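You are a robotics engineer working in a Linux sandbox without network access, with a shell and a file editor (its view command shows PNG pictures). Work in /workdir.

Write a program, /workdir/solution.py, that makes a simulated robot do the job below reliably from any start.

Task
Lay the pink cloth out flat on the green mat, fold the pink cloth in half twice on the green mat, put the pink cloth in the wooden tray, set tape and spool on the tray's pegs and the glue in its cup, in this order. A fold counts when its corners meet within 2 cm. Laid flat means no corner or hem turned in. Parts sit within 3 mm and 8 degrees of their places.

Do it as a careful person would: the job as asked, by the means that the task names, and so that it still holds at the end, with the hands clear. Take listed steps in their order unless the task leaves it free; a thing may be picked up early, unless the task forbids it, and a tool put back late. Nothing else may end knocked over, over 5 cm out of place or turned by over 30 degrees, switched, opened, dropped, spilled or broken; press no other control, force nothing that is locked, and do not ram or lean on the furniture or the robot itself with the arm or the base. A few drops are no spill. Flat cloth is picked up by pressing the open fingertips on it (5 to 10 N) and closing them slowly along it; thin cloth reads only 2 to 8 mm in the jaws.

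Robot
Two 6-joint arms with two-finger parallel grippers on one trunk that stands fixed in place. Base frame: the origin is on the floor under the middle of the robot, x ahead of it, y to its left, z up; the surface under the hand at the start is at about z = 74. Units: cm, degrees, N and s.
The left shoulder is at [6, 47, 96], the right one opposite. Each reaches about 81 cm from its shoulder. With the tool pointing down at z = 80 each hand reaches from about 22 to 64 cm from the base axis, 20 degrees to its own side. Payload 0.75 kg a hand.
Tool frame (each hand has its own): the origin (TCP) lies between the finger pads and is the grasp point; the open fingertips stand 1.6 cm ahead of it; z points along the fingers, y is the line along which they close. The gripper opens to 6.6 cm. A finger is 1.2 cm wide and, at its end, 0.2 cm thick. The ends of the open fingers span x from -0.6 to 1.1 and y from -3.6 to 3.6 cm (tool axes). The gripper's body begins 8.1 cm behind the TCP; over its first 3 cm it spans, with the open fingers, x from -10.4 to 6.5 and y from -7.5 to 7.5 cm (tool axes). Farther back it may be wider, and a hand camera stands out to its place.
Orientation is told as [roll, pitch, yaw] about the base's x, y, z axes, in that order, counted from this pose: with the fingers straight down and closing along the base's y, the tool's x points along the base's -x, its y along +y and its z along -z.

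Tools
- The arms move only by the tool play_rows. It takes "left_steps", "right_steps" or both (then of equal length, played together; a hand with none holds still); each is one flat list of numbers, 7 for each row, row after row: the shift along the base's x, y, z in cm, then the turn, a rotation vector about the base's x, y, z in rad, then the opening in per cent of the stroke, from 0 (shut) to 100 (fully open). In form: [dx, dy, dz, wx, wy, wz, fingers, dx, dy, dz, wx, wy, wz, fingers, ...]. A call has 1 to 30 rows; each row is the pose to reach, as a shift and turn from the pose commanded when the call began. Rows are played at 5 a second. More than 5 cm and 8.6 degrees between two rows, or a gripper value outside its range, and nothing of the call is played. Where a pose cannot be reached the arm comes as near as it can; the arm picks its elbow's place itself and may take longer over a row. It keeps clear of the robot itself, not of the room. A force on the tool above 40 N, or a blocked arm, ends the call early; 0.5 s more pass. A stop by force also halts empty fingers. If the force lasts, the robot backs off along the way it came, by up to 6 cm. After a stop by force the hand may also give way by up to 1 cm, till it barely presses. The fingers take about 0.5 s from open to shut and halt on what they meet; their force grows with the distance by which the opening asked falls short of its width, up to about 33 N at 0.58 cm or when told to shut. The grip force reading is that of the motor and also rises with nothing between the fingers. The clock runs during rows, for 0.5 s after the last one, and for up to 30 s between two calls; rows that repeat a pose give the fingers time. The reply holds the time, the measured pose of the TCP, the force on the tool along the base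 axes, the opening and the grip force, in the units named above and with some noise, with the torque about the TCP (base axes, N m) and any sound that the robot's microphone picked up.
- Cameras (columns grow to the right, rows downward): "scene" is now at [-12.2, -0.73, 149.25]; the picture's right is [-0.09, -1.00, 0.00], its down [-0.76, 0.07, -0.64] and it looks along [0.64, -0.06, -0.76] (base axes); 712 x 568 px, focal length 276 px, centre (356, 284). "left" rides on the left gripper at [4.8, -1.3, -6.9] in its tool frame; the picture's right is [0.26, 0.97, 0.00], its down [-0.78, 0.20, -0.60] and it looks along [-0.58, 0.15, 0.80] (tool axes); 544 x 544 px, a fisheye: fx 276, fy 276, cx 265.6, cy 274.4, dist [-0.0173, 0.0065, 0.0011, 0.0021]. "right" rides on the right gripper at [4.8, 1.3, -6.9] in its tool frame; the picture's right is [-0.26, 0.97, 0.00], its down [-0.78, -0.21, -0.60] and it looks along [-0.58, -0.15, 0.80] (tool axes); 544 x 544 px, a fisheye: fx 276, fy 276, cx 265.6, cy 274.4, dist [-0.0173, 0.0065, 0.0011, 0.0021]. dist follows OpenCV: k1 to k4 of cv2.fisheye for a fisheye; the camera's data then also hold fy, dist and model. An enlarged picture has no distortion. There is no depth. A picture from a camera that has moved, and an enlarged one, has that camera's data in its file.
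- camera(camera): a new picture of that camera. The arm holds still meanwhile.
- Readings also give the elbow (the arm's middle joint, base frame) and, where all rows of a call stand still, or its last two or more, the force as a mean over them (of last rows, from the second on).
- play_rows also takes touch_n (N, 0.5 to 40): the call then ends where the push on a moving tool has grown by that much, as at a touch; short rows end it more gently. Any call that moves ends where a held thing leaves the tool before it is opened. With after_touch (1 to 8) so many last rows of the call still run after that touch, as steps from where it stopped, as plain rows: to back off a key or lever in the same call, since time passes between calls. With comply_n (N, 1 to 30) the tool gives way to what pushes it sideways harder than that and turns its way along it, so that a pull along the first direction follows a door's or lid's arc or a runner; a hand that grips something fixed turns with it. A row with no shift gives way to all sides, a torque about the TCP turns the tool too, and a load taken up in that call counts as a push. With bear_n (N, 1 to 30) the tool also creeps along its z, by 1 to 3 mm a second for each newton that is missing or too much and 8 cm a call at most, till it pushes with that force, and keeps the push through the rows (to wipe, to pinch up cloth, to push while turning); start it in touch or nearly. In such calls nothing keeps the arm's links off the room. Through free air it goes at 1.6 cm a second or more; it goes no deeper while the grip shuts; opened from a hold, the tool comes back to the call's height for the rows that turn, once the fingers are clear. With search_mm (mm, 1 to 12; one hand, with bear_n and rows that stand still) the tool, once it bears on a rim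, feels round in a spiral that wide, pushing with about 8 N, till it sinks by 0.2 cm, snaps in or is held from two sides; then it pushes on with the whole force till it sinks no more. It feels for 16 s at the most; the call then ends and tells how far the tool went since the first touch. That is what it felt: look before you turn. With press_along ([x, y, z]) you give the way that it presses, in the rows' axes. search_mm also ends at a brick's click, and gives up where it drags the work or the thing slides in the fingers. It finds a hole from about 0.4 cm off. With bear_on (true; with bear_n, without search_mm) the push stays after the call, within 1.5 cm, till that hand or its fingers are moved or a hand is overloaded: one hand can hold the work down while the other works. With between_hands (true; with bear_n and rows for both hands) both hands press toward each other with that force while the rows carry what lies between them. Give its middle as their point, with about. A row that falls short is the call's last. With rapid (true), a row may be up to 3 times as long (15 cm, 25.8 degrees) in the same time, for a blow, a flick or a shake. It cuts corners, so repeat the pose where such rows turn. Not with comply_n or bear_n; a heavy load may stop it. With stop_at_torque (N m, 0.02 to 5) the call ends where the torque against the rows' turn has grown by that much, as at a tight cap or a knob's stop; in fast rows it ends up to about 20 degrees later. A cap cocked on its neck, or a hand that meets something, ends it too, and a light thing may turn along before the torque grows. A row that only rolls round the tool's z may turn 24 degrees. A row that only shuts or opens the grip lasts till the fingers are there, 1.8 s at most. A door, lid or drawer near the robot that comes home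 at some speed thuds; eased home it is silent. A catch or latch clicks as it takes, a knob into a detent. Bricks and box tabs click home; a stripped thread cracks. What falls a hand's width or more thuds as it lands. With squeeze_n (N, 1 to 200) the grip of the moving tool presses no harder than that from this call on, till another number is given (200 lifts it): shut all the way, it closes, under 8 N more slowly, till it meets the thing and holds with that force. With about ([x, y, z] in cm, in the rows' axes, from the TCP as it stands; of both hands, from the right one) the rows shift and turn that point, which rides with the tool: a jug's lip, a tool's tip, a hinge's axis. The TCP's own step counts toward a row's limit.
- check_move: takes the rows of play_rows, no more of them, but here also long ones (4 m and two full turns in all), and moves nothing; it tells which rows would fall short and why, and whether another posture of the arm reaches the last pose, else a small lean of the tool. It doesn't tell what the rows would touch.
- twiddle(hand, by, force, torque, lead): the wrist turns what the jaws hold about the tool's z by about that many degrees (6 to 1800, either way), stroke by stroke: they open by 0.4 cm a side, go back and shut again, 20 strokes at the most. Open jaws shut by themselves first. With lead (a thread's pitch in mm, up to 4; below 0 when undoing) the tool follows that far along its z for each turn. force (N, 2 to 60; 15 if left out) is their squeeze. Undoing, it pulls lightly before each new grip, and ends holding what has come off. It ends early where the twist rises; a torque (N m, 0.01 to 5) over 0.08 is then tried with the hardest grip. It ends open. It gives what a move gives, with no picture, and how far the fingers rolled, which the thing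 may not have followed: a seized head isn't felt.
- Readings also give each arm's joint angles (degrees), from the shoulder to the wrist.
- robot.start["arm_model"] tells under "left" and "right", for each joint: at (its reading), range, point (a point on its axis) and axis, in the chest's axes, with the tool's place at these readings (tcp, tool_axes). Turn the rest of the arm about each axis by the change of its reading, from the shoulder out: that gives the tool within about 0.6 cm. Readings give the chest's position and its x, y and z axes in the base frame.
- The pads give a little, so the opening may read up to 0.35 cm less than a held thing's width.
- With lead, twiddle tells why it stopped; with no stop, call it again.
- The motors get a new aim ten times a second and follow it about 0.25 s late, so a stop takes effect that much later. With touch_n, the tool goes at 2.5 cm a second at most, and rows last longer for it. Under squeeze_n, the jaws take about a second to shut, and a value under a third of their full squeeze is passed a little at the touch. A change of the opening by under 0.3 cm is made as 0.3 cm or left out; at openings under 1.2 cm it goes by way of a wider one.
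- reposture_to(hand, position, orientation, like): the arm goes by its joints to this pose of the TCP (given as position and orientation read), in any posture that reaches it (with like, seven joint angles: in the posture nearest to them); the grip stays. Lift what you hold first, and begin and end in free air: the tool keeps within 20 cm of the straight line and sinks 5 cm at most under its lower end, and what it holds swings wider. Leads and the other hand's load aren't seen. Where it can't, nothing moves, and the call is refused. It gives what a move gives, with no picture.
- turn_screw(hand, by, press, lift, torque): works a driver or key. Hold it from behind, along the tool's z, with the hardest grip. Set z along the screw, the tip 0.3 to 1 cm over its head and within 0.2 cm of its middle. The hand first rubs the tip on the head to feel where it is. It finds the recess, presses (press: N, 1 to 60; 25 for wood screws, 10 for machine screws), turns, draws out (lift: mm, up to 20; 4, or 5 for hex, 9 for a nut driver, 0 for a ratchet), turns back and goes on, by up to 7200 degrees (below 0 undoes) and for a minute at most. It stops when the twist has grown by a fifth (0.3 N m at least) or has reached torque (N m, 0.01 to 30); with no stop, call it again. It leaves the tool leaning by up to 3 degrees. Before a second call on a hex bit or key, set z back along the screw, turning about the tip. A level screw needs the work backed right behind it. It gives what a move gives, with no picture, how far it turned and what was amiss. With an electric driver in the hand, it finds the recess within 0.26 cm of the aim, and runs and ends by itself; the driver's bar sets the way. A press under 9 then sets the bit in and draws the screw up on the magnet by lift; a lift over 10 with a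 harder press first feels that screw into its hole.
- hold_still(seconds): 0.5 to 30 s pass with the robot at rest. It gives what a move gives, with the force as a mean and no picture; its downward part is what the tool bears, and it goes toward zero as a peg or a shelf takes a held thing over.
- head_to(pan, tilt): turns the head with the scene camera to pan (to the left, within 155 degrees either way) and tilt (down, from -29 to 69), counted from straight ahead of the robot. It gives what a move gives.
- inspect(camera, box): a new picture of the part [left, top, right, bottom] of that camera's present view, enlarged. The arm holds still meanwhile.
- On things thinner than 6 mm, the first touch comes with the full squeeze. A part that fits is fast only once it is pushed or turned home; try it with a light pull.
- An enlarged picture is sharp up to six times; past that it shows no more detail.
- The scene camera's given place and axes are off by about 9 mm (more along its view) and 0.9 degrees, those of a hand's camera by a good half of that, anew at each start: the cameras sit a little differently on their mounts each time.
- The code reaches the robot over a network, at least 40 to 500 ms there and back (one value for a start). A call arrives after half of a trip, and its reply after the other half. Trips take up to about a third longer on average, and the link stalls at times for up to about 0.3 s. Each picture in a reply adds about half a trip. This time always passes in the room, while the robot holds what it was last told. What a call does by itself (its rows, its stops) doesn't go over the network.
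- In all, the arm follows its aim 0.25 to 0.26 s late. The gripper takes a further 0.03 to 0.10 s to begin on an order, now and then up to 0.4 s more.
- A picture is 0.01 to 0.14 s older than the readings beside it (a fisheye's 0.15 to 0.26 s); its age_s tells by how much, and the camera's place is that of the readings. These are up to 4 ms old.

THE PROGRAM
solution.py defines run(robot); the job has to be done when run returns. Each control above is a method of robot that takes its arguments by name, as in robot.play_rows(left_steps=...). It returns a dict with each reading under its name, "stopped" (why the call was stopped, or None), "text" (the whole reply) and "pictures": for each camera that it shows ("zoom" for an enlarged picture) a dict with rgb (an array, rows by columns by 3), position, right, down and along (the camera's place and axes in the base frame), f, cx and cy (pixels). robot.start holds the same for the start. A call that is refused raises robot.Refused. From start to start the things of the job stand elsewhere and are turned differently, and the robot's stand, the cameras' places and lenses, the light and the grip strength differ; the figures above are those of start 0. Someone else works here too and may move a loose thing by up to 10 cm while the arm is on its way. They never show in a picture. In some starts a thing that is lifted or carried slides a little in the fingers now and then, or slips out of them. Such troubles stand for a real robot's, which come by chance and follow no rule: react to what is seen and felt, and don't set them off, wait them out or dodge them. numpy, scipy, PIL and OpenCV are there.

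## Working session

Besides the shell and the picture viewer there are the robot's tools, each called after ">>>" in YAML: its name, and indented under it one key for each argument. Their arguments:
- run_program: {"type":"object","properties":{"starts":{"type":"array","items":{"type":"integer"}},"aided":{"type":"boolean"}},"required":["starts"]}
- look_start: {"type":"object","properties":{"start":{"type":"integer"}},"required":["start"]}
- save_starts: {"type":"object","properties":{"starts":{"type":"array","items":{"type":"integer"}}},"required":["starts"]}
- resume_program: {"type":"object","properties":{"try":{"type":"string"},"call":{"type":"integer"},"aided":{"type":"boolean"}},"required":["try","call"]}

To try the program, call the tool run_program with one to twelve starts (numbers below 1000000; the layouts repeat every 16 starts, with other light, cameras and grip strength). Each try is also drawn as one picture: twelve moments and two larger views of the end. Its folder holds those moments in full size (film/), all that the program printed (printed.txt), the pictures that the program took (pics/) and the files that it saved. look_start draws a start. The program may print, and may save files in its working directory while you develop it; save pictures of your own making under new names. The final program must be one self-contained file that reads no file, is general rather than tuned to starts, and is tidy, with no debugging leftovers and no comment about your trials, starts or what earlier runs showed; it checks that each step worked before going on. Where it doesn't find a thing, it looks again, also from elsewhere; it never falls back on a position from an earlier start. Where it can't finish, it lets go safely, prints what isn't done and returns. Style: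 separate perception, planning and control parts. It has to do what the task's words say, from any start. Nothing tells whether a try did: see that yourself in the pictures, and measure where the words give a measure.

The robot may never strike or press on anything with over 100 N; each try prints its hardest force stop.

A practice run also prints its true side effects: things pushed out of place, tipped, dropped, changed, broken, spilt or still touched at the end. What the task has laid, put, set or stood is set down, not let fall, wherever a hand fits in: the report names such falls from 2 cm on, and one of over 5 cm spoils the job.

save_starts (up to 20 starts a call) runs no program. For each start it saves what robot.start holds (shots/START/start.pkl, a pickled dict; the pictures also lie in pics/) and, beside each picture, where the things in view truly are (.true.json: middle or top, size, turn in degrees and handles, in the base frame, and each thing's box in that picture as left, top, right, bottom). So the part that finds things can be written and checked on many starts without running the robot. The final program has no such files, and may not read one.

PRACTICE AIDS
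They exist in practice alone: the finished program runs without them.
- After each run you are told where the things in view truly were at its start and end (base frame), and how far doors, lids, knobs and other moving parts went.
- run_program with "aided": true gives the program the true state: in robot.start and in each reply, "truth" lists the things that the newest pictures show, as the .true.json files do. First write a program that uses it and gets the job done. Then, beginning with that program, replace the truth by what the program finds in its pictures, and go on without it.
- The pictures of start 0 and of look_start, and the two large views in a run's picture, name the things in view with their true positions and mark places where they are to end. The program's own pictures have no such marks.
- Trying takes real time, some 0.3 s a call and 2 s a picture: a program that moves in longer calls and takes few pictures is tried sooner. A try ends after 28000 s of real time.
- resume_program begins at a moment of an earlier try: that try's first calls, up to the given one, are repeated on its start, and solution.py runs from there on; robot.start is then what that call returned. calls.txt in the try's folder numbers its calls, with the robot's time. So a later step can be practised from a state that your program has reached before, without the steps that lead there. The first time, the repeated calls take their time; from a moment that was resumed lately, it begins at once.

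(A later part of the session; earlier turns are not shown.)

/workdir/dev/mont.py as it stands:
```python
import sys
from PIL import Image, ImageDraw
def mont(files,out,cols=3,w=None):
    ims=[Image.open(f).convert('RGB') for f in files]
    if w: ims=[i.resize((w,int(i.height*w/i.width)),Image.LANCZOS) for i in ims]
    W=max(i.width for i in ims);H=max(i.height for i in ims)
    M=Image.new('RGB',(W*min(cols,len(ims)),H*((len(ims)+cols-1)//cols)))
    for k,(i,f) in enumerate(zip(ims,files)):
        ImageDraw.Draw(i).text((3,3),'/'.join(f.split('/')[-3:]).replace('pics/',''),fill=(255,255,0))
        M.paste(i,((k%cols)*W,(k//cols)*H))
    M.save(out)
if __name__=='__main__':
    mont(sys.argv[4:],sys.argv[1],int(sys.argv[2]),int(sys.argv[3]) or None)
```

View /tmp/m.png

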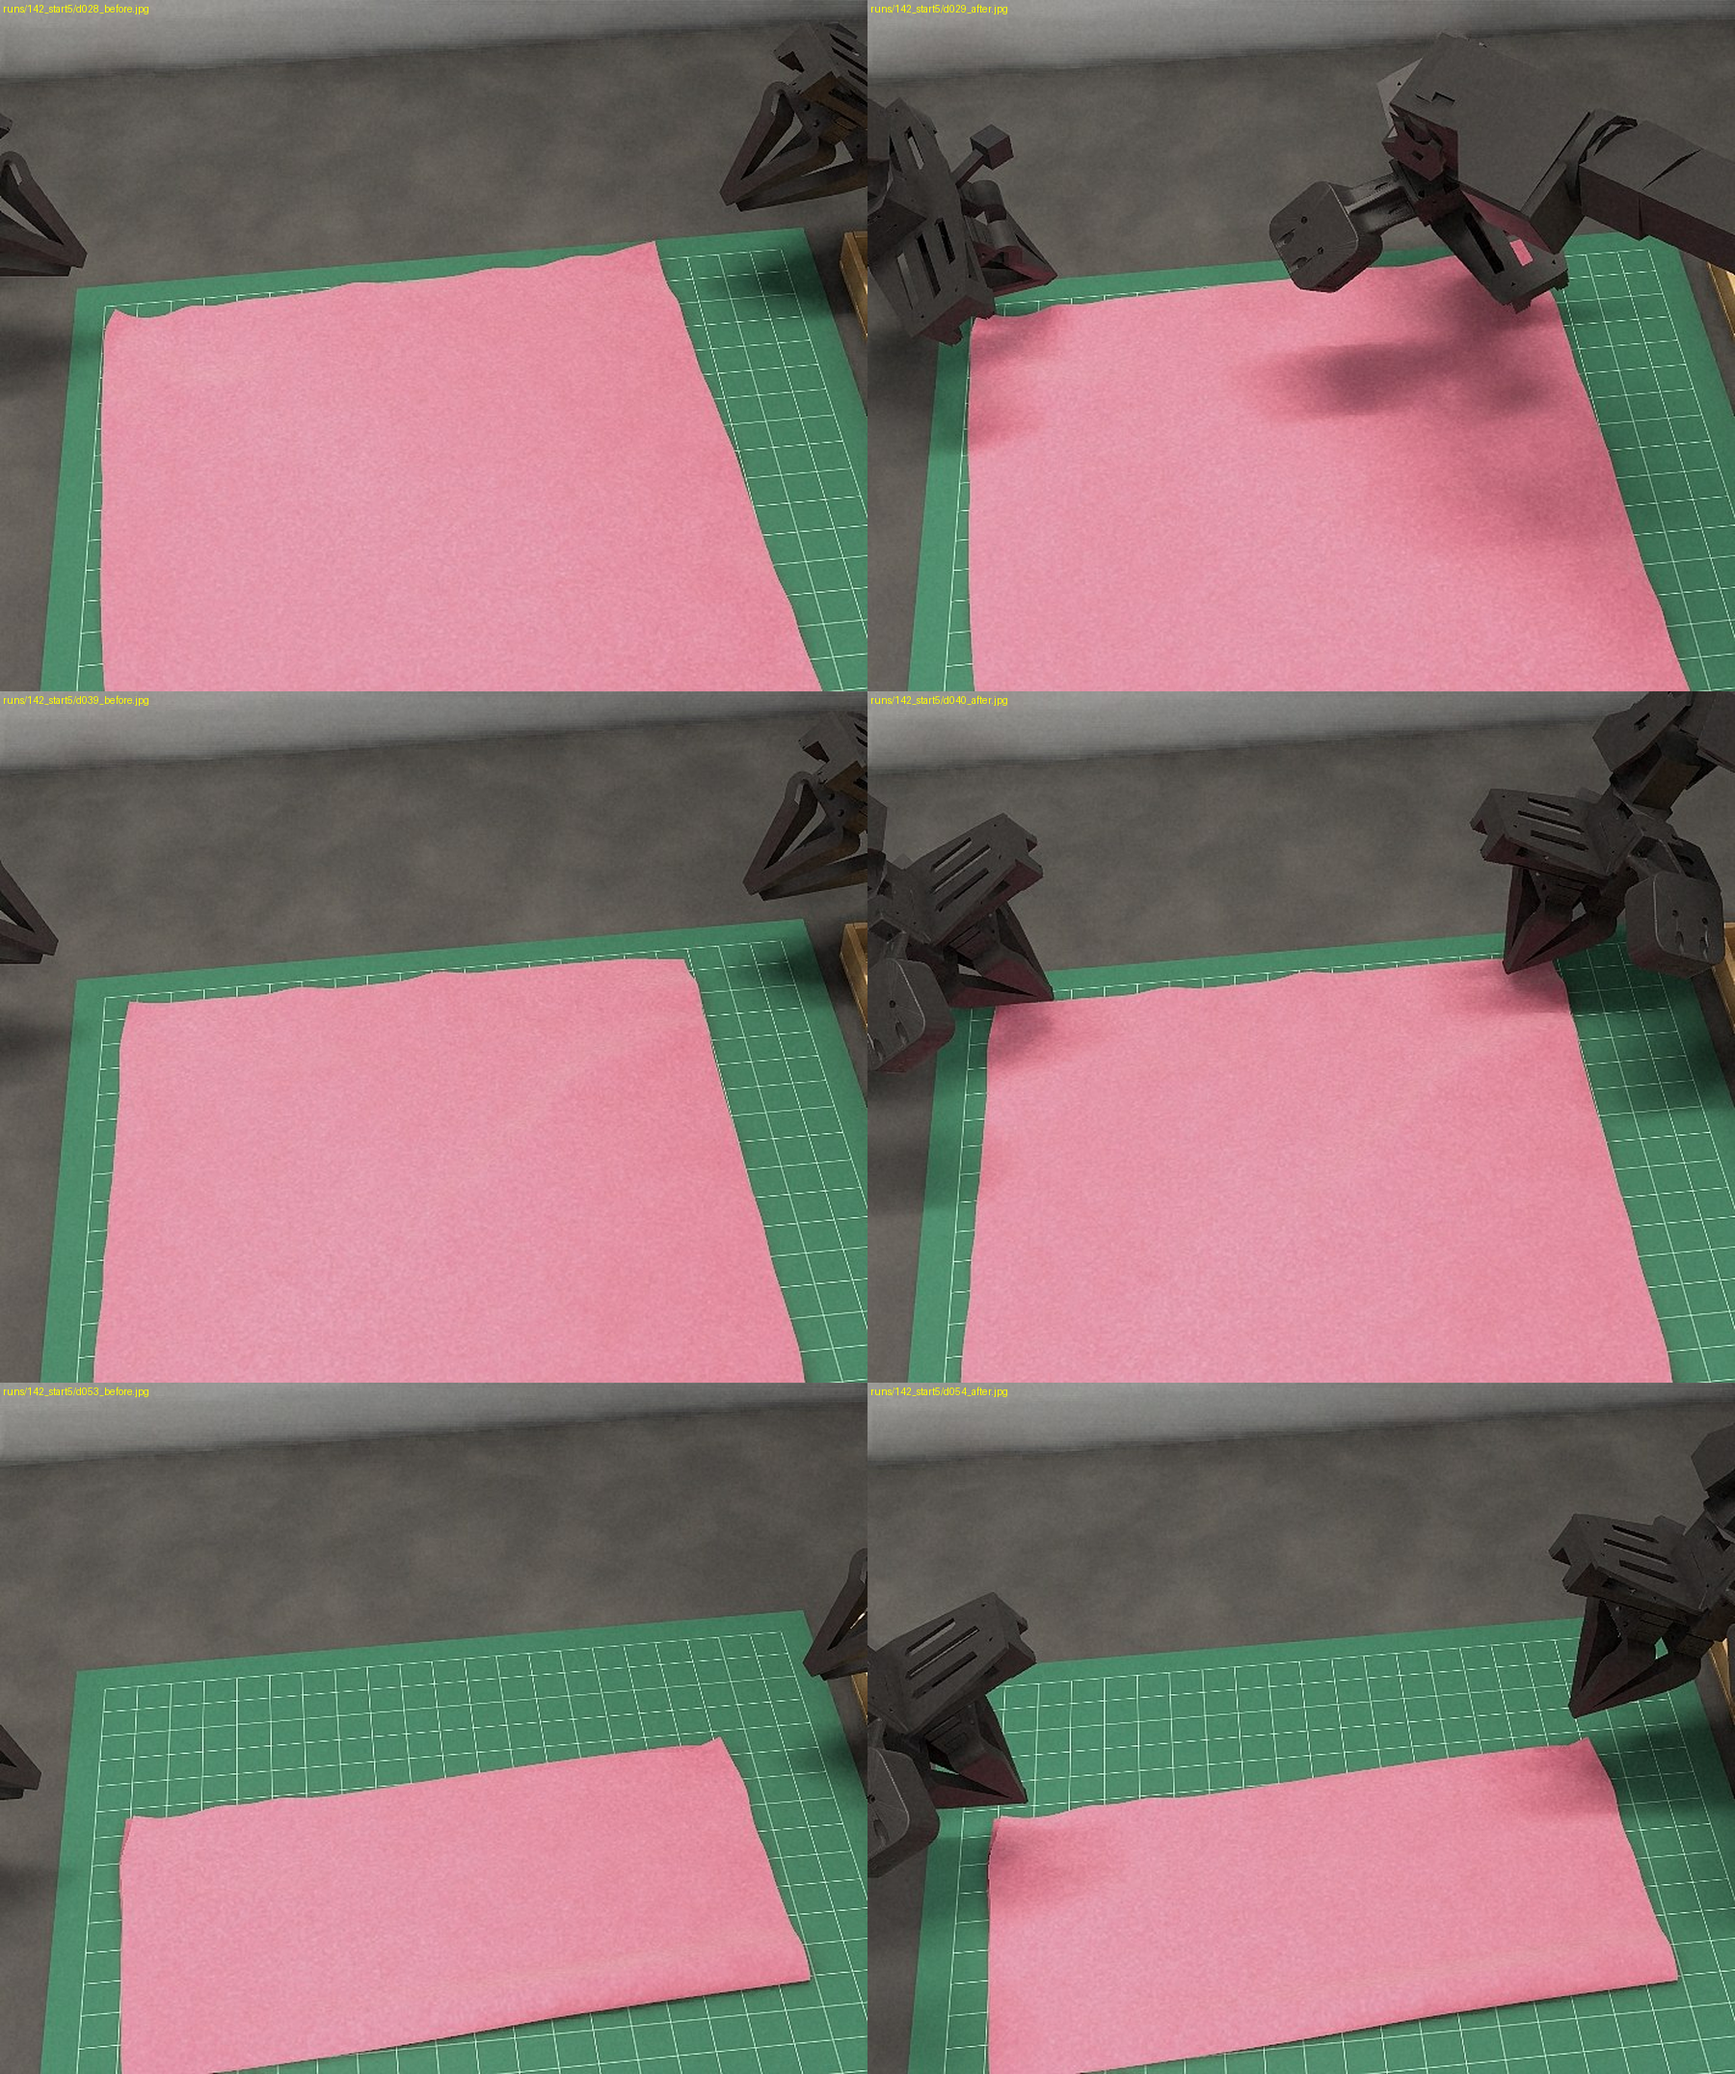

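```bash
cd /workdir; cat dev/covers.py | head -40; for s in runs/142_start*; do echo == $s; awk '/STAGE/{st=$4} /bite (left|right)/ && (st=="lay_from_end"){printf "%s:%s/%s(%s) ", substr($4,1,1), $7, $9, $12} /take \[/ && st=="lay_from_end"{print "=>", $(NF-2), $(NF-1), $NF} /flat\?/{print "   flat", $6, $8}' $s/log.txt; done
```

```text
import sys,re,glob,collections
run=sys.argv[1]; rows=[]
for d in sorted(glob.glob(f'runs/{run}_start*'),key=lambda s:int(s.split('start')[-1])):
    stage=None; cur=collections.defaultdict(list); mouths=[]; slid={}
    for l in open(d+'/log.txt'):
        m=re.search(r'STAGE (\w+)',l)
        if m: stage=m.group(1)
        m=re.search(r'mouth (d\d+)_mouth.jpg aside (\S+) depth (\S+)',l)
        if m: mouths.append(m.groups())
        if '  slid ' in l:
            for (s,a),mo in zip(re.findall(r"\('(.)', (-?\d+)",l),mouths): cur[s].append('|%s a%s m%s/%s'%(mo[0],a,mo[1],mo[2]))
            mouths=[]
        m=re.search(r'bite (\w+) (d\d+)_bite.jpg cover (\S+) tail (\S+) (?:true tail (\S+) out (\S+))?',l)
        if m: cur[m.group(1)[0]].append('c%s t%s(%s,%s)'%m.groups()[2:])
        if '  take [' in l:
            w=eval(l[l.rfind('['):])
            for s,k in re.findall(r"\('(\w+)', '([BP][^']*)'",l):
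                if k[0]=='B': rows.append((stage,s[0],d.split('start')[-1],k,w[s=='right'],' '.join(cur[s[0]])))
            cur=collections.defaultdict(list)
for r in sorted(rows,key=lambda r:r[:2]):
    if len(sys.argv)<3 or eval(sys.argv[2]): print(*r)
== runs/142_start0
== runs/142_start1
== runs/142_start10
== runs/142_start11
== runs/142_start13
   flat 6.75 0.718
== runs/142_start2
== runs/142_start4
=> False [0.0, 0.18]
=> True [0.18, 0.22]
   flat 8.91 0.704
   flat 11.52 0.605
== runs/142_start5
=> True [0.19, 0.16]
   flat 6.72 0.739
l:0.1/5.3(5.9) r:0.1/2.8(3.5) l:0.1/0.5(5.4) r:1.8/6.8(4.7) l:1.9/2.4(2.7) l:2.1/2.4(2.8) r:2.3/3.1(1.7) => True [0.16, 0.16]
   flat 0.97 0.990
l:1.8/4.7(4.1) r:0.7/4.6(5.0) r:1.4/4.6(5.0) l:1.7/1.8(1.8) r:1.3/2.4(2.7) => True [0.16, 0.16]
   flat 0.62 0.982
== runs/142_start6
   flat 12.73 0.700
   flat 13.23 0.696
l:1.3/6.9(4.8) r:0.1/5.8(4.9) r:2.7/1.0(3.2) l:0.1/5.5(5.1) r:0.4/0.7(5.9) => True [0.16, 0.32]
   flat 4.18 0.841
l:1.7/4.0(3.8) r:0.1/3.5(3.9) r:0.2/3.2(3.2) r:0.1/2.9(3.3) => False [4.24, 4.23]
   flat 3.71 0.860
l:0.1/6.2(6.0) r:0.1/2.8(5.9) l:0.1/6.3(6.4) r:0.1/8.1(4.2) l:0.1/6.7(6.9) r:0.1/8.5(3.7) => False [4.21, 4.19]
   flat 3.24 0.848
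== runs/142_start7
== runs/142_start8
   flat 6.79 0.721
== runs/142_start9
```

```bash
cd /workdir; for s in runs/141_start*; do echo == $s; grep -E "STAGE (fold_once|turn_strip|turn_over|take_packet)|folded\?|folding:|layers depth|starting over|STOWED|stowing" $s/log.txt | sed -E 's/cover.*TRUE/TRUE/' | cut -c1-170; done
```

```text
== runs/141_start0
[208 556s] STAGE fold_once [1.37, 1.37]
[224 590s] STAGE turn_over [0.15, 0.15]
[239 616s]   folded? 1 flaw 0.40 rough 0.02 TRUE gap 1.8 far-near L [ 0.1 -0.2 -0.2] R [ 0.9 -0.7 -1.4]
[239 616s] STAGE turn_strip [1.37, 1.44]
[246 638s]   folded? 1 flaw 0.70 rough 0.01 TRUE gap 1.7 far-near L [ 0.3  0.1 -0.1] R [ 0.7  0.6 -1.4]
[260 672s] folding: a corner is not in the hand
[264 681s]   folded? 1 flaw 0.75 rough 0.02 TRUE gap 1.7 far-near L [ 0.3  0.  -0.1] R [ 0.9  0.6 -1.3]
[282 721s]   layers depth -3.98
[282 721s] STAGE turn_over [0.23, 0.23]
[297 747s]   folded? 2 flaw 6.86 rough 0.09 TRUE gap 10.8 far-near L [-1.1  0.5 -0.2] R [ 1.4  0.4 -1.4] L-R [ 4.6 -9.  -0.6]
[297 747s] starting over with the cloth: the cloth does not lie true after 2 folds
== runs/141_start1
[236 603s] STAGE fold_once [1.34, 1.46]
[252 637s] STAGE turn_over [0.14, 0.22]
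[267 658s]   folded? 1 flaw 0.55 rough 0.04 TRUE gap 2.2 far-near L [ 2.1  0.  -0.5] R [-0.5  0.6  0. ]
[267 658s] STAGE turn_strip [1.44, 1.41]
[274 678s]   folded? 1 flaw 0.41 rough 0.02 TRUE gap 1.9 far-near L [-0.1  1.9 -0.4] R [-0.5 -0.6  0. ]
[292 715s]   layers depth -4.70
[292 715s] STAGE turn_over [0.31, 0.18]
[307 737s]   folded? 2 flaw 1.12 rough 0.03 TRUE gap 2.8 far-near L [1.  1.6 1. ] R [-0.3 -1.  -0.3] L-R [-1.  -1.   0.9]
[307 737s] starting over with the cloth: the cloth does not lie true after 2 folds
== runs/141_start12
== runs/141_start14
[232 573s] STAGE fold_once [1.37, 1.4]
[246 610s] folding: a corner is not in the hand
[250 618s] starting over with the cloth: the cloth does not lie true after 0 folds
[302 746s] STAGE fold_once [1.44, 1.37]
[318 782s] STAGE turn_over [0.16, 0.14]
[333 806s]   folded? 1 flaw 0.39 rough 0.00 TRUE gap 1.6 far-near L [ 0.3  0.8 -1.4] R [0.9 0.5 0.1]
[333 806s] STAGE turn_strip [1.37, 1.44]
[340 827s]   folded? 1 flaw 0.68 rough 0.00 TRUE gap 1.6 far-near L [-0.6  0.4 -1.4] R [-0.3  0.6  0. ]
[358 861s]   layers depth -0.25
[359 863s] folding: a layer is not in the hand
[363 871s]   folded? 1 flaw 0.38 rough 0.00 TRUE gap 1.3 far-near L [ 0.1  0.6 -1.2] R [-0.2  0.5  0.1]
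[363 871s] STAGE turn_strip [1.4, 1.39]
[370 888s]   folded? 1 flaw 0.34 rough 0.00 TRUE gap 1.2 far-near L [-0.2  0.5 -1.1] R [-0.2  0.5  0. ]
[378 911s] folding: stopped in row 3 (left hand): the force on the tool passed its limit at 40 N (the readings are from after the stop); the commanded pose is now the mea
[381 918s]   folded? 1 flaw 0.90 rough 0.01 TRUE gap 1.4 far-near L [ 0.4  0.6 -1.2] R [0.1 0.3 0. ]
[399 956s]   layers depth 2.85
[400 959s] folding: a layer is not in the hand
[404 966s]   folded? 1 flaw 0.69 rough 0.02 TRUE gap 1.4 far-near L [-0.4  0.8 -1.1] R [ 0.6  0.  -0.1]
[404 966s] STAGE turn_strip [1.39, 1.44]
[411 983s]   folded? 1 flaw 0.55 rough 0.01 TRUE gap 1.1 far-near L [-0.3  0.7 -0.8] R [ 0.5  0.  -0.1]
[425 1014s] folding: a corner is not in the hand
[428 1022s] starting over with the cloth: the cloth could not be picked up
== runs/141_start15
== runs/141_start2
[122 315s] STAGE fold_once [1.36, 1.44]
[138 348s] STAGE turn_over [0.17, 0.15]
[153 372s]   folded? 1 flaw 0.47 rough 0.02 TRUE gap 1.9 far-near L [0.2 0.2 0. ] R [ 1.5  0.  -1.2]
[153 372s] STAGE turn_strip [1.36, 1.36]
[160 393s]   folded? 1 flaw 0.40 rough 0.01 TRUE gap 1.7 far-near L [-0.2  0.3 -0.1] R [ 0.3  1.3 -1.1]
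[178 428s]   layers depth -3.29
[178 428s] STAGE turn_over [0.2, 0.2]
[193 452s]   folded? 2 flaw 2.06 rough 0.19 TRUE gap 1.9 far-near L [ 0.3 -0.2  0.1] R [-0.1  1.1 -0.4] L-R [-0.4 -1.2  0.2]
[193 452s] starting over with the cloth: the cloth does not lie true after 2 folds
== runs/141_start3
== runs/141_start4
== runs/141_start5
== runs/141_start6
[177 441s] STAGE fold_once [1.36, 1.44]
[193 474s] STAGE turn_over [0.16, 0.13]
[208 498s]   folded? 1 flaw 0.87 rough 0.02 TRUE gap 1.9 far-near L [ 0.7 -0.2 -0.6] R [-0.3 -1.3  1.4]
[208 498s] STAGE turn_strip [1.36, 1.43]
[215 520s]   folded? 1 flaw 0.50 rough 0.02 TRUE gap 2.0 far-near L [ 0.5  0.7 -0.4] R [ 1.2 -0.7  1.5]
[233 556s]   layers depth -4.13
[233 556s] STAGE turn_over [0.18, 1.02]
[248 580s]   folded? 2 flaw 0.63 rough 0.01 TRUE gap 1.3 far-near L [-0.8  0.3  0.6] R [ 1.  -0.6  0. ] L-R [-0.2  0.   0.3]
[251 580s] STOWED False gap 1.3 [[-0.5, 0.2, 0.5], [0.3, -0.1, -0.2], [-0.4, 0.3, -0.2], [0.6, -0.3, -0.2]]
[251 580s] STAGE take_packet [1.4, 1.43]
[268 617s] STOWED True gap 1.6 [[-0.4, -0.7, 0.4], [0.6, 0.5, -0.1], [-0.4, -0.3, -0.2], [0.1, 0.4, -0.1]]
== runs/141_start7
[95 234s] STAGE fold_once [1.35, 1.38]
[111 270s] STAGE turn_over [0.18, 0.16]
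[126 293s]   folded? 1 flaw 0.56 rough 0.01 TRUE gap 1.5 far-near L [ 1.1 -0.7 -0.8] R [-0.8 -0.1 -0.4]
[126 293s] STAGE turn_strip [1.38, 1.43]
[133 314s]   folded? 1 flaw 0.68 rough 0.01 TRUE gap 1.6 far-near L [ 0.9  1.1 -0.7] R [ 0.3 -1.3  0. ]
[151 349s]   layers depth -4.38
[151 349s] STAGE turn_over [0.18, 0.18]
[166 372s]   folded? 2 flaw 0.61 rough 0.01 TRUE gap 2.2 far-near L [-0.8  0.2  0.3] R [ 1.  -1.3  0.4] L-R [ 0.7 -0.5  0.6]
[169 372s] STOWED False gap 2.2 [[-0.1, -0.2, 0.5], [0.8, -0.4, 0.2], [-0.9, 0.9, -0.5], [0.1, -0.4, -0.1]]
[169 372s] STAGE take_packet [1.4, 1.38]
[186 413s] STOWED False gap 2.7 [[-1.0, -0.8, -0.2], [1.2, 0.8, 0.2], [-0.6, -0.6, -0.2], [0.6, 0.5, 0.2]]
[186 413s] STAGE take_packet [6.21, 6.16]
[186 413s] stowing: the packet's corner is not free
[191 417s] STOWED False gap 2.7 [[-1.0, -0.8, -0.2], [1.2, 0.8, 0.2], [-0.6, -0.6, -0.2], [0.6, 0.5, 0.2]]
[191 417s] STAGE take_packet [6.21, 6.16]
[191 417s] stowing: the packet's corner is not free
[196 420s] STOWED False gap 2.7 [[-1.0, -0.8, -0.2], [1.2, 0.8, 0.2], [-0.6, -0.6, -0.2], [0.6, 0.5, 0.2]]
[196 420s] STAGE take_packet [6.21, 6.16]
[196 420s] stowing: the packet's corner is not free
[201 423s] STOWED False gap 2.7 [[-1.0, -0.8, -0.2], [1.2, 0.8, 0.2], [-0.6, -0.6, -0.2], [0.6, 0.5, 0.2]]
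[201 423s] STAGE take_packet [6.21, 6.16]
[201 423s] stowing: the packet's corner is not free
[213 452s] starting over with the cloth: the cloth does not lie folded in the tray
== runs/141_start9
[171 428s] STAGE fold_once [1.36, 1.36]
[187 460s] STAGE turn_over [0.15, 0.15]
[202 483s]   folded? 1 flaw 0.52 rough 0.01 TRUE gap 2.5 far-near L [-0.3  0.6  0. ] R [ 2.3  0.  -0.9]
[202 483s] STAGE turn_strip [1.43, 1.43]
[209 504s]   folded? 1 flaw 0.63 rough 0.00 TRUE gap 2.4 far-near L [-0.6 -0.3  0. ] R [ 0.4  2.2 -0.9]
[227 539s]   layers depth -4.44
[227 539s] STAGE turn_over [0.19, 0.22]
[242 563s]   folded? 2 flaw 0.85 rough 0.07 TRUE gap 1.8 far-near L [ 1.2 -1.   0.1] R [1.6 0.6 0.1] L-R [0.4 0.3 0.1]
[245 563s] STOWED False gap 1.8 [[0.8, -0.3, 0.1], [-0.4, 0.7, -0.0], [-1.0, -0.5, -0.1], [0.6, 0.2, -0.0]]
[245 563s] STAGE take_packet [1.4, 1.4]
[262 600s] STOWED True gap 2.5 [[0.6, 0.2, 0.3], [0.0, -1.0, 0.0], [0.1, -0.6, 0.2], [-0.8, 1.3, -0.6]]
```

```bash
cd /workdir; awk '/STAGE/{st=$4} st=="lay_from_end" && /mouth|slid|bite|take|stopped/' runs/142_start6/log.txt | cut -c1-230; awk '/STAGE/{st=$4} st=="lay_from_end" && /mouth|bite/ {for(i=1;i<=NF;i++) if($i ~ /jpg$/) print "runs/142_start6/" $i}' runs/142_start6/log.txt > /tmp/l.txt; python3 dev/mont.py /tmp/m.png 6 310 $(cat /tmp/l.txt)
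```

```text
[80 170s]      mouth d015_mouth.jpg aside 1.0 depth 0.7
[81 170s]      mouth d016_mouth.jpg aside 0.7 depth -0.3
[82 175s]    STOP stopped in row 10 (left hand): the force on the tool changed by as much as was asked; the commanded pose now lies on the row's line, as far along as the tool got
[85 179s]    STOP stopped in row 3 (left hand): the force on the tool passed its limit at 43 N (the readings are from after the stop); the commanded pose is now the measured one
[85 179s] spreading: stopped in row 3 (left hand): the force on the tool passed its limit at 43 N (the readings are from after the stop); the commanded pose is now the measured one
[95 208s]      mouth d018_mouth.jpg aside -0.0 depth -1.0
[96 208s]      mouth d019_mouth.jpg aside 0.7 depth 0.5
[98 214s]      slid [('l', -27, array([0.01, 0.11, 0.49])), ('r', 81, array([-0.63,  1.04,  0.29]))]
[99 214s]      bite left d020_bite.jpg cover 1.3 tail 6.9 true tail 4.8 out 2.9 z 0.0 tipz 0.49 want 2.00
[100 214s]      bite right d021_bite.jpg cover 0.1 tail 5.8 true tail 4.9 out 2.9 z 0.3 tipz 0.29 want 2.00
[102 216s]      mouth d022_mouth.jpg aside 0.2 depth 2.2
[104 223s]      slid [('r', 79, array([-1.33,  1.97,  0.29]))]
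[105 223s]      bite right d023_bite.jpg cover 2.7 tail 1.0 true tail 3.2 out 4.5 z 2.7 tipz 0.29 want 2.00
[107 226s]      bite left d024_bite.jpg cover 0.1 tail 5.5 true tail 5.1 out 0.1 z 0.0 tipz 0.30 want 2.00
[112 232s]      bite right d025_bite.jpg cover 0.4 tail 0.7 true tail 5.9 out 3.7 z 1.8 tipz 0.42 want 2.00
[114 239s]   take [('left', 'B-45/25', array([48.98, 11.62]), -65, 0, 1.2), ('right', 'B+45/19', array([ 56.1 , -17.06]), 110, 0, 2.6)] -> True [0.16, 0.32]
[142 340s]      mouth d029_mouth.jpg aside -0.6 depth 0.2
[143 340s]      mouth d030_mouth.jpg aside 1.0 depth -0.3
[145 346s]      slid [('l', -19, array([0.16, 0.1 , 0.52])), ('r', 92, array([-0.43,  0.46,  0.27]))]
[146 346s]      bite left d031_bite.jpg cover 1.7 tail 4.0 true tail 3.8 out 2.2 z 1.4 tipz 0.52 want 2.00
[147 346s]      bite right d032_bite.jpg cover 0.1 tail 3.5 true tail 3.9 out 0.2 z 0.0 tipz 0.27 want 2.00
[149 349s]      mouth d033_mouth.jpg aside -0.1 depth 0.8
[151 354s]      slid [('r', 91, array([-0.14,  0.05,  0.22]))]
[152 354s]      bite right d034_bite.jpg cover 0.2 tail 3.2 true tail 3.2 out 1.2 z 0.7 tipz 0.22 want 2.00
[154 356s]      mouth d035_mouth.jpg aside 0.3 depth 0.4
[156 360s]      slid [('r', 90, array([-0.05, -0.09,  0.24]))]
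[157 360s]      bite right d036_bite.jpg cover 0.1 tail 2.9 true tail 3.3 out 0.8 z 1.2 tipz 0.24 want 2.00
[157 360s]   take [('left', 'B-45/0', array([35.69,  1.8 ]), -76, 0, 0.7), ('right', 'B+36/43', array([ 45.8 , -24.54]), 118, 0, 1.6)] -> False [4.24, 4.23]
[167 389s]      mouth d038_mouth.jpg aside 1.2 depth -0.2
[168 389s]      mouth d039_mouth.jpg aside -0.9 depth 1.0
[170 395s]      slid [('l', -21, array([-0.72, -0.5 ,  0.48])), ('r', 76, array([ 0.18, -0.46,  0.23]))]
[171 395s]      bite left d040_bite.jpg cover 0.1 tail 6.2 true tail 6.0 out 3.1 z 0.2 tipz 0.48 want 2.00
[172 395s]      bite right d041_bite.jpg cover 0.1 tail 2.8 true tail 5.9 out 3.1 z 0.0 tipz 0.23 want 2.00
[174 397s]      mouth d042_mouth.jpg aside -1.1 depth 0.5
[175 397s]      mouth d043_mouth.jpg aside -0.0 depth 0.7
[177 403s]      slid [('l', -20, array([0.06, 0.05, 0.55])), ('r', 76, array([-0.28,  0.26,  0.24]))]
[178 403s]      bite left d044_bite.jpg cover 0.1 tail 6.3 true tail 6.4 out 3.2 z 0.2 tipz 0.56 want 2.00
[179 403s]      bite right d045_bite.jpg cover 0.1 tail 8.1 true tail 4.2 out 3.3 z 0.0 tipz 0.24 want 2.00
[181 406s]      mouth d046_mouth.jpg aside -0.0 depth -0.8
[182 406s]      mouth d047_mouth.jpg aside -0.1 depth 0.3
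[184 412s]      slid [('l', -20, array([0.12, 0.08, 0.52])), ('r', 75, array([-0.45,  0.73,  0.23]))]
[185 412s]      bite left d048_bite.jpg cover 0.1 tail 6.7 true tail 6.9 out 2.7 z 0.3 tipz 0.52 want 2.00
[186 412s]      bite right d049_bite.jpg cover 0.1 tail 8.5 true tail 3.7 out 3.6 z 0.0 tipz 0.23 want 2.00
[186 412s]   take [('left', 'B-45/0', array([37.21,  2.18]), -74, 0, 0.7), ('right', 'B+36/14', array([ 47.37, -23.97]), 104, 0, 2.2)] -> False [4.21, 4.19]
```

View /tmp/m.png

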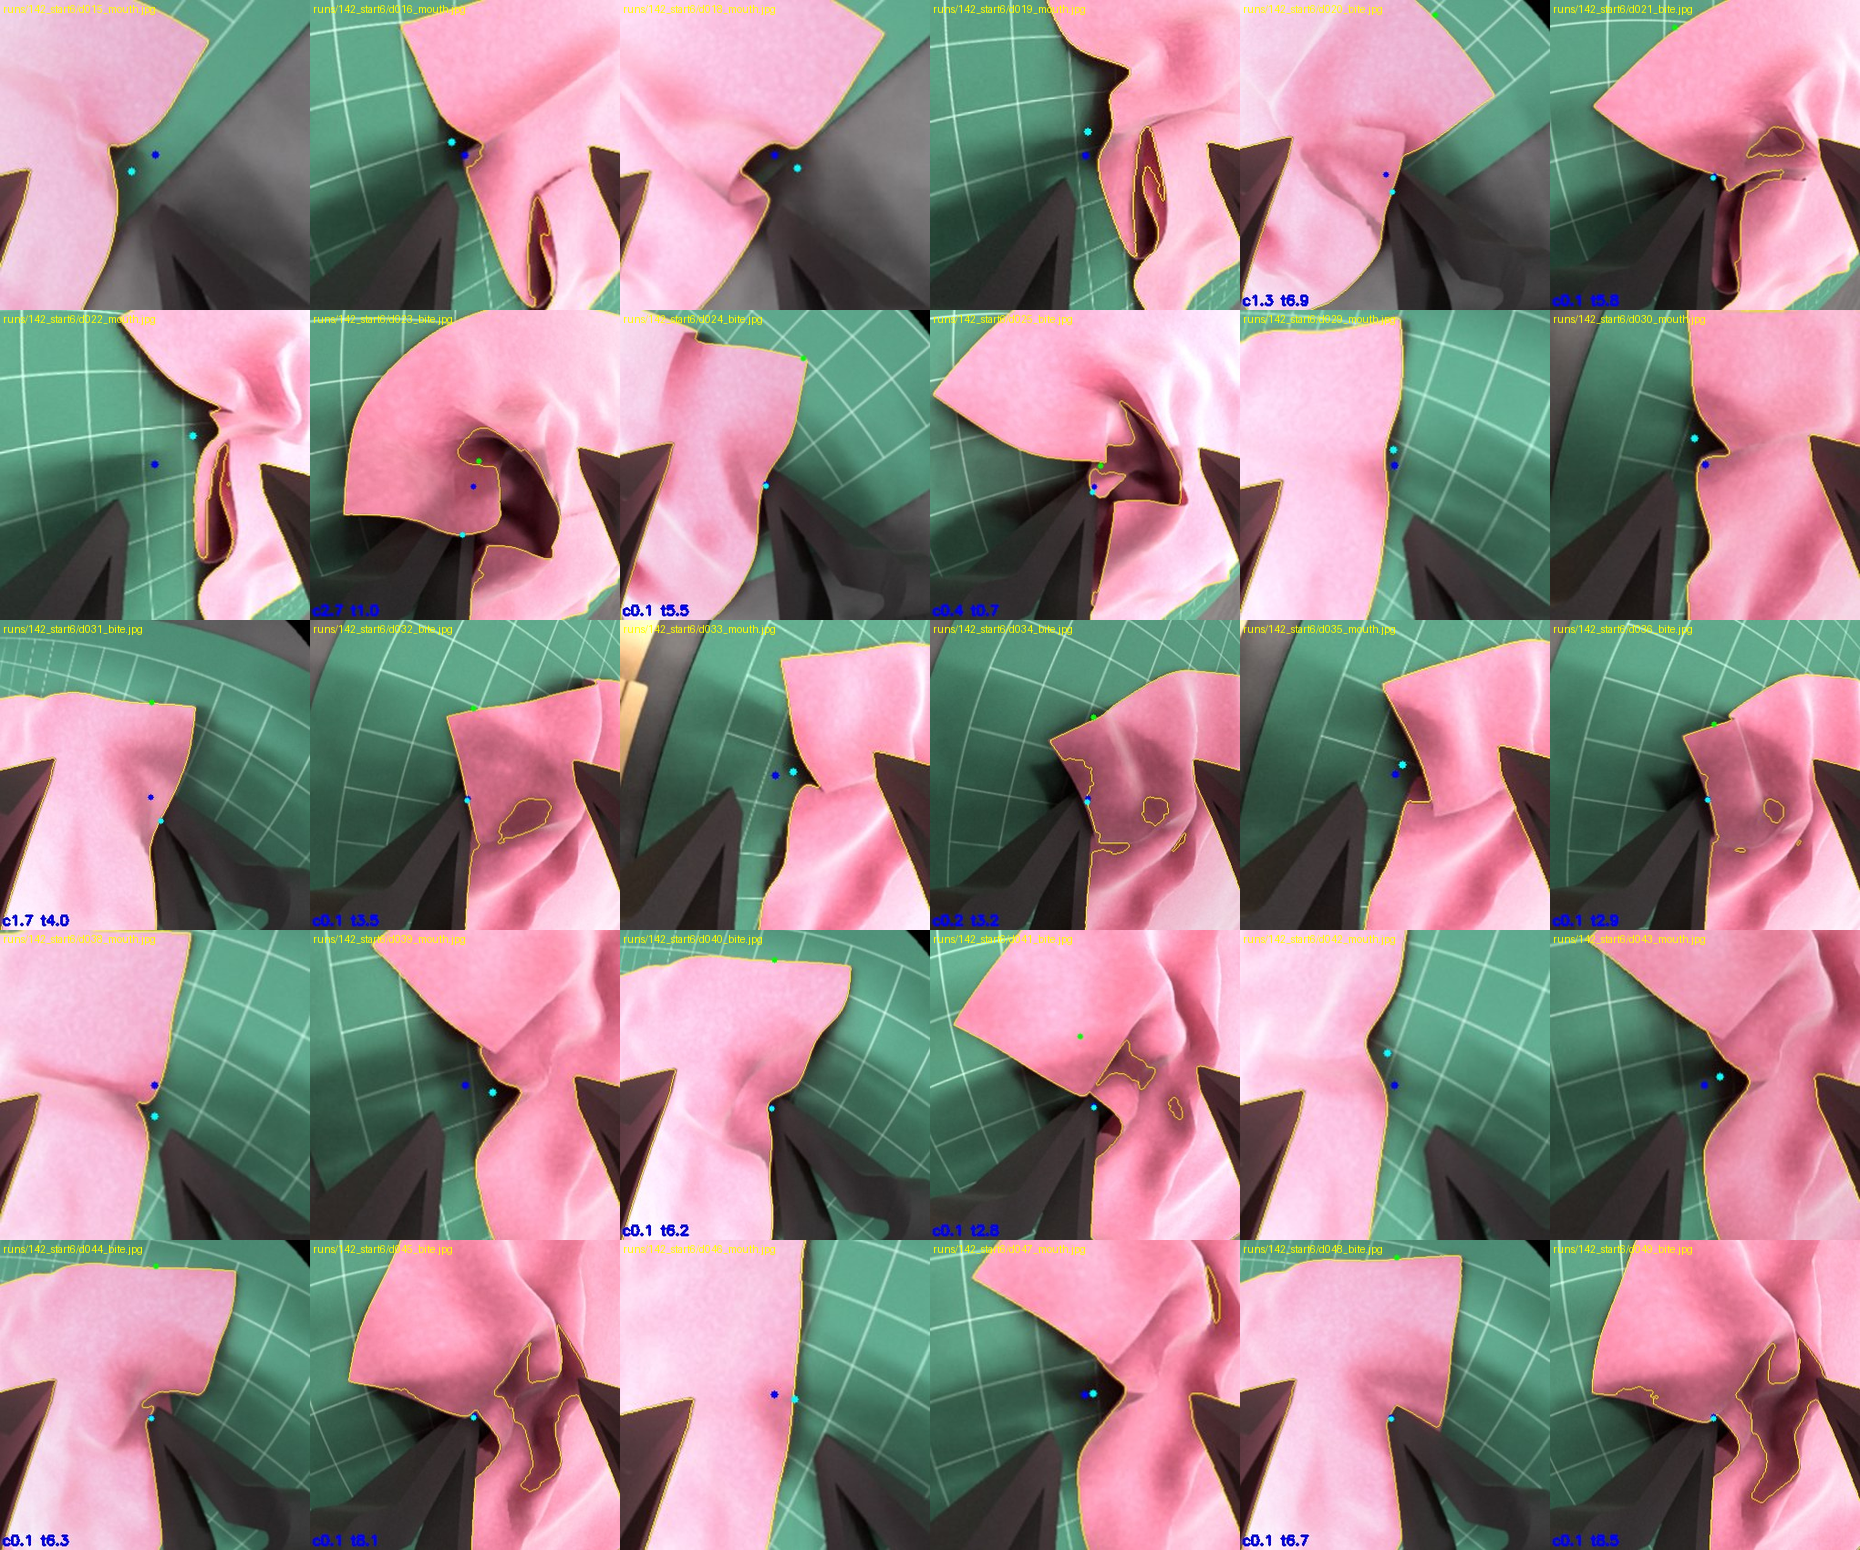

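```bash
cd /workdir; grep -h "vary" runs/1[0-4]*_start*/log.txt | sed -E 's/^\[[^]]*\] *//' | sed -E "s/: [-0-9.]+//g" | sort | uniq -c; grep -l "_VARY" dev/*.py; ls runs | sed -E 's/_start.*//' | sort -n | uniq -c | awk '$1>1{printf "%s(%s) ", $2, $1}'; echo; cat dev/harness.py; cat dev/brief.py
```

```text
    157 vary {'ARCH_BERTH', 'ARCH_INSET', 'ARCH_WIDTH', 'SKIM'}
    182 vary {}
dev/hooks.py
003(4) 004(3) 005(2) 006(6) 008(8) 009(12) 042(4) 043(6) 044(12) 049(12) 114(6) 117(6) 118(12) 119(12) 141(12) 142(12) 


# ======================================================================== dev harness
import time as _time, pickle as _pickle, traceback as _tb, os as _os, glob as _glob
np.set_printoptions(precision=1, suppress=True, linewidth=250)
_log = open("log.txt", "a")
_T0 = _time.time()
_S = {"t": 0.0, "n": 0, "call": 0, "pic": 0}
_print = print
_START = _os.getcwd().split("start")[-1]
def print(*a):
    _log.write("[%d %.0fs] " % (_S["call"], _S["t"]) + " ".join("%.2f" % x if isinstance(x, float) else str(x) for x in a) + "\n"); _log.flush()
class _Robot:
    def __init__(s, r): s._r = r; s.start = r.start; s.Refused = r.Refused
    def __getattr__(s, n):
        f = getattr(s._r, n)
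        def g(**k):
            r = f(**k); _S["call"] += 1; _S["t"] = r.get("t", _S["t"])
            if r.get("stopped"): print("   STOP", r["stopped"])
            if n == "play_rows":
                x = [l for l in r["text"].split("\n") if not l.startswith(("left", "right", "chest", "head", "t:", "stop"))]
                if x: print("   TEXT", x)
            if r.get("pictures"):
                _S["truth"] = r.get("truth") or []
            return r
        return g
def _truth(name):
    x = [t for t in _S.get("truth", []) if t["name"] == name]
    return x[-1] if x else None
def _save(name, rgb):
    _S["n"] += 1; n = "d%03d_%s.jpg" % (_S["n"], name); cv2.imwrite(n, np.ascontiguousarray(rgb[..., ::-1]), [1, 88]); return n
def _wrap(owner, name, after=None, before=None):
    if not (name in owner if isinstance(owner, dict) else hasattr(owner, name)): return
    f = owner[name] if isinstance(owner, dict) else getattr(owner, name)
    def g(*a, **k):
        if before: before(*a, **k)
        r = f(*a, **k)
        if after: after(r, *a, **k)
        return r
    if isinstance(owner, dict): owner[name] = g
    else: setattr(owner, name, g)
def _dump(rig, path="state.pkl"):
    _pickle.dump(dict(arms={s: a.__dict__ for s, a in rig.arms.items()}, mat=tuple(rig.mat), scene=rig.scene.__dict__, shift=_S.get("shift", 0), empty=getattr(rig, "empty", None), tray=rig.tray and tuple(rig.tray), standing={p.name: f for p, f in rig.standing.items()}), open(path, "wb"))
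def _restore(robot, run):
    d = _pickle.load(open("/workdir/runs/%s_start%s/state.pkl" % (run, _START), "rb"))
    rig = Rig.__new__(Rig); rig.robot = robot; rig.reply = robot.hold_still(seconds=0.5); rig.arms = {}
    for s in SIDES:
        rig.arms[s] = Arm.__new__(Arm); rig.arms[s].__dict__.update(d["arms"][s])
    rig.mat = Frame(*d["mat"]); rig.scene = View.__new__(View); rig.scene.__dict__.update(d["scene"]); _S["shift"] = d["shift"]
    rig.tray = Frame(*d["tray"]) if d.get("tray") else Frame(rig.mat.to_base([7.0, -37.0]), rig.mat.yaw); rig.standing = {p: d["standing"][p.name] for p in PARTS if p.name in d.get("standing", {})}
    rig.empty = d.get("empty") or {s: 0.0 for s in SIDES}
    rig.lag = {s: np.zeros(6) for s in SIDES}; rig.opening = {s: rig.width(s) if rig.width(s) > 1.0 else 0.0 for s in SIDES}; rig.aim = {}
    for s in SIDES:
        rig.opening[s] = min(rig.opening[s], STROKE); p, R = rig.pose(s); rig.aim[s] = Place(p, bearing(R[:, 1]) - 90.0)
    _S["rig"] = rig
    return rig
def _draw(o, view, centre, half):
    if half in (36.0, 30.0): return
    top = TopView(view, o.middle if o else centre, 27 if not o or o.area > 400 else 16, MAT_Z + .3, .12 if not o or o.area > 400 else .071)
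    im = top.rgb.copy()
    if o:
        for c in o.corners():
            cv2.line(im, *[tuple(top.to_pixels(p).round().astype(int).tolist()) for p in (c.xy, c.xy + 1.5 * c.inward)], (0, 0, 255), 1)
    t = _truth("pink cloth")
    if t:
        for i, c in enumerate(t["own_corners"]):
            u = top.to_pixels(np.array(c[:2]) + _S.get("shift", 0)).round().astype(int).tolist(); cv2.circle(im, u, 4, (255, 255, 0), 1); cv2.putText(im, str(i), (u[0] + 5, u[1]), 0, .4, (255, 255, 0))
    name = _save("scene", im); _S["im"] = (top, im, name)
    print("  look", name, o and "cover %.2f" % (o.area / CLOTH ** 2), t and t["own_corners"], t and t["lies_open"])
_wrap(globals(), "find_cloth", lambda o, view, centre, half, *a, **k: _draw(o, view, centre, half))
def _mark(w, outline, places, opening, *a, **k):
    top, im, name = _S["im"]
    for p in places.values():
        for k in (1, -1): cv2.circle(im, top.to_pixels(p.p[:2] + k * toward(p.heading + 90.0) * opening / 2).round().astype(int).tolist(), 3, (0, 255, 255), -1)
    cv2.imwrite(name, np.ascontiguousarray(im[..., ::-1]))
_wrap(ClothHands, "hover", None, _mark)
def _cal_after(r, rig):
    t = _truth("green mat"); _S["rig"] = rig
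    if t: _S["shift"] = rig.mat.origin - t["top"][:2]
    print("calibrated", rig.mat, _S.get("shift"), [len(a.sightings) for a in rig.arms.values()], getattr(rig, "empty", None)); _dump(rig)
_wrap(Rig, "calibrate", _cal_after)
if _os.path.exists("/workdir/dev/hooks.py"): exec(open("/workdir/dev/hooks.py").read())
_run = run
def run(robot):
    try: _run(_Robot(robot))
    except Exception: print(_tb.format_exc()); _print("EXC", _tb.format_exc()[-200:])
    if "rig" in _S: _dump(_S["rig"])
    print("real time %.0f" % (_time.time() - _T0))
import sys,re
for d in sys.argv[1:]:
    out=[]
    for l in open(d+'/log.txt'):
        l=l.strip()
        m=re.match(r'\[(\d+) (\d+)s\]\s+(.*)',l)
        if not m:
            if 'Error' in l: out.append('<'+l[:60]+'>')
            continue
        c,t,x=m.groups()
        if x.startswith('look'):
            p=x.split(); last=f"{p[1][1:4]}:{p[3] if len(p)>3 else ''}"
            if '-q' not in sys.argv: out.append(last)
        elif x.startswith('take'):
            out.append(''.join(a.upper()+b.lower() for a,b in re.findall(r"\('(.)\w+', '(.)",x))+('+' if '-> True' in x else '-'+x[x.rfind('['):].replace(' ','')))
        elif x.startswith('STAGE'):
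            n=x.split()[1]; out.append((f"\n  [{c} {t}s] " if n in('find_diagonal','lay_from_end','fold_once','take_packet','run') else '')+{'find_diagonal':'HEAP','lay_from_end':'END','take_open_corners':'arch','take_crease_end':'crease','turn_over':'flip','turn_strip':'rot','run':'PARTS'}.get(n,n))
        elif x.startswith('flat?'): g=re.search(r'TRUE.*sides \[([^\]]*)\]',x); out.append('FLAT='+x.split()[3]+x.split()[1][0]+(g and '(%.1f)'%min(map(float,g.group(1).split())) or ''))
        elif x.startswith('folded?'): g=re.search(r'gap ([\d.]+)',x); out.append('F%s=%s(%s)'%(x.split()[1],x.split()[3],g and g.group(1)))
        elif x.startswith(('UNTANGLE','SHORT','STOP','spreading','start','stow','sett','gave','folding','STOWED')): out.append('<'+(x.replace('stopped in row ','r').replace('the force on the tool ','')[:44])+'>')
        elif x.startswith('inserted'): out.append('ins'+x.split()[1][0])
        elif x.startswith('real'): out.append(f'end {t}s')
    print('==',d,' '.join(out))
```

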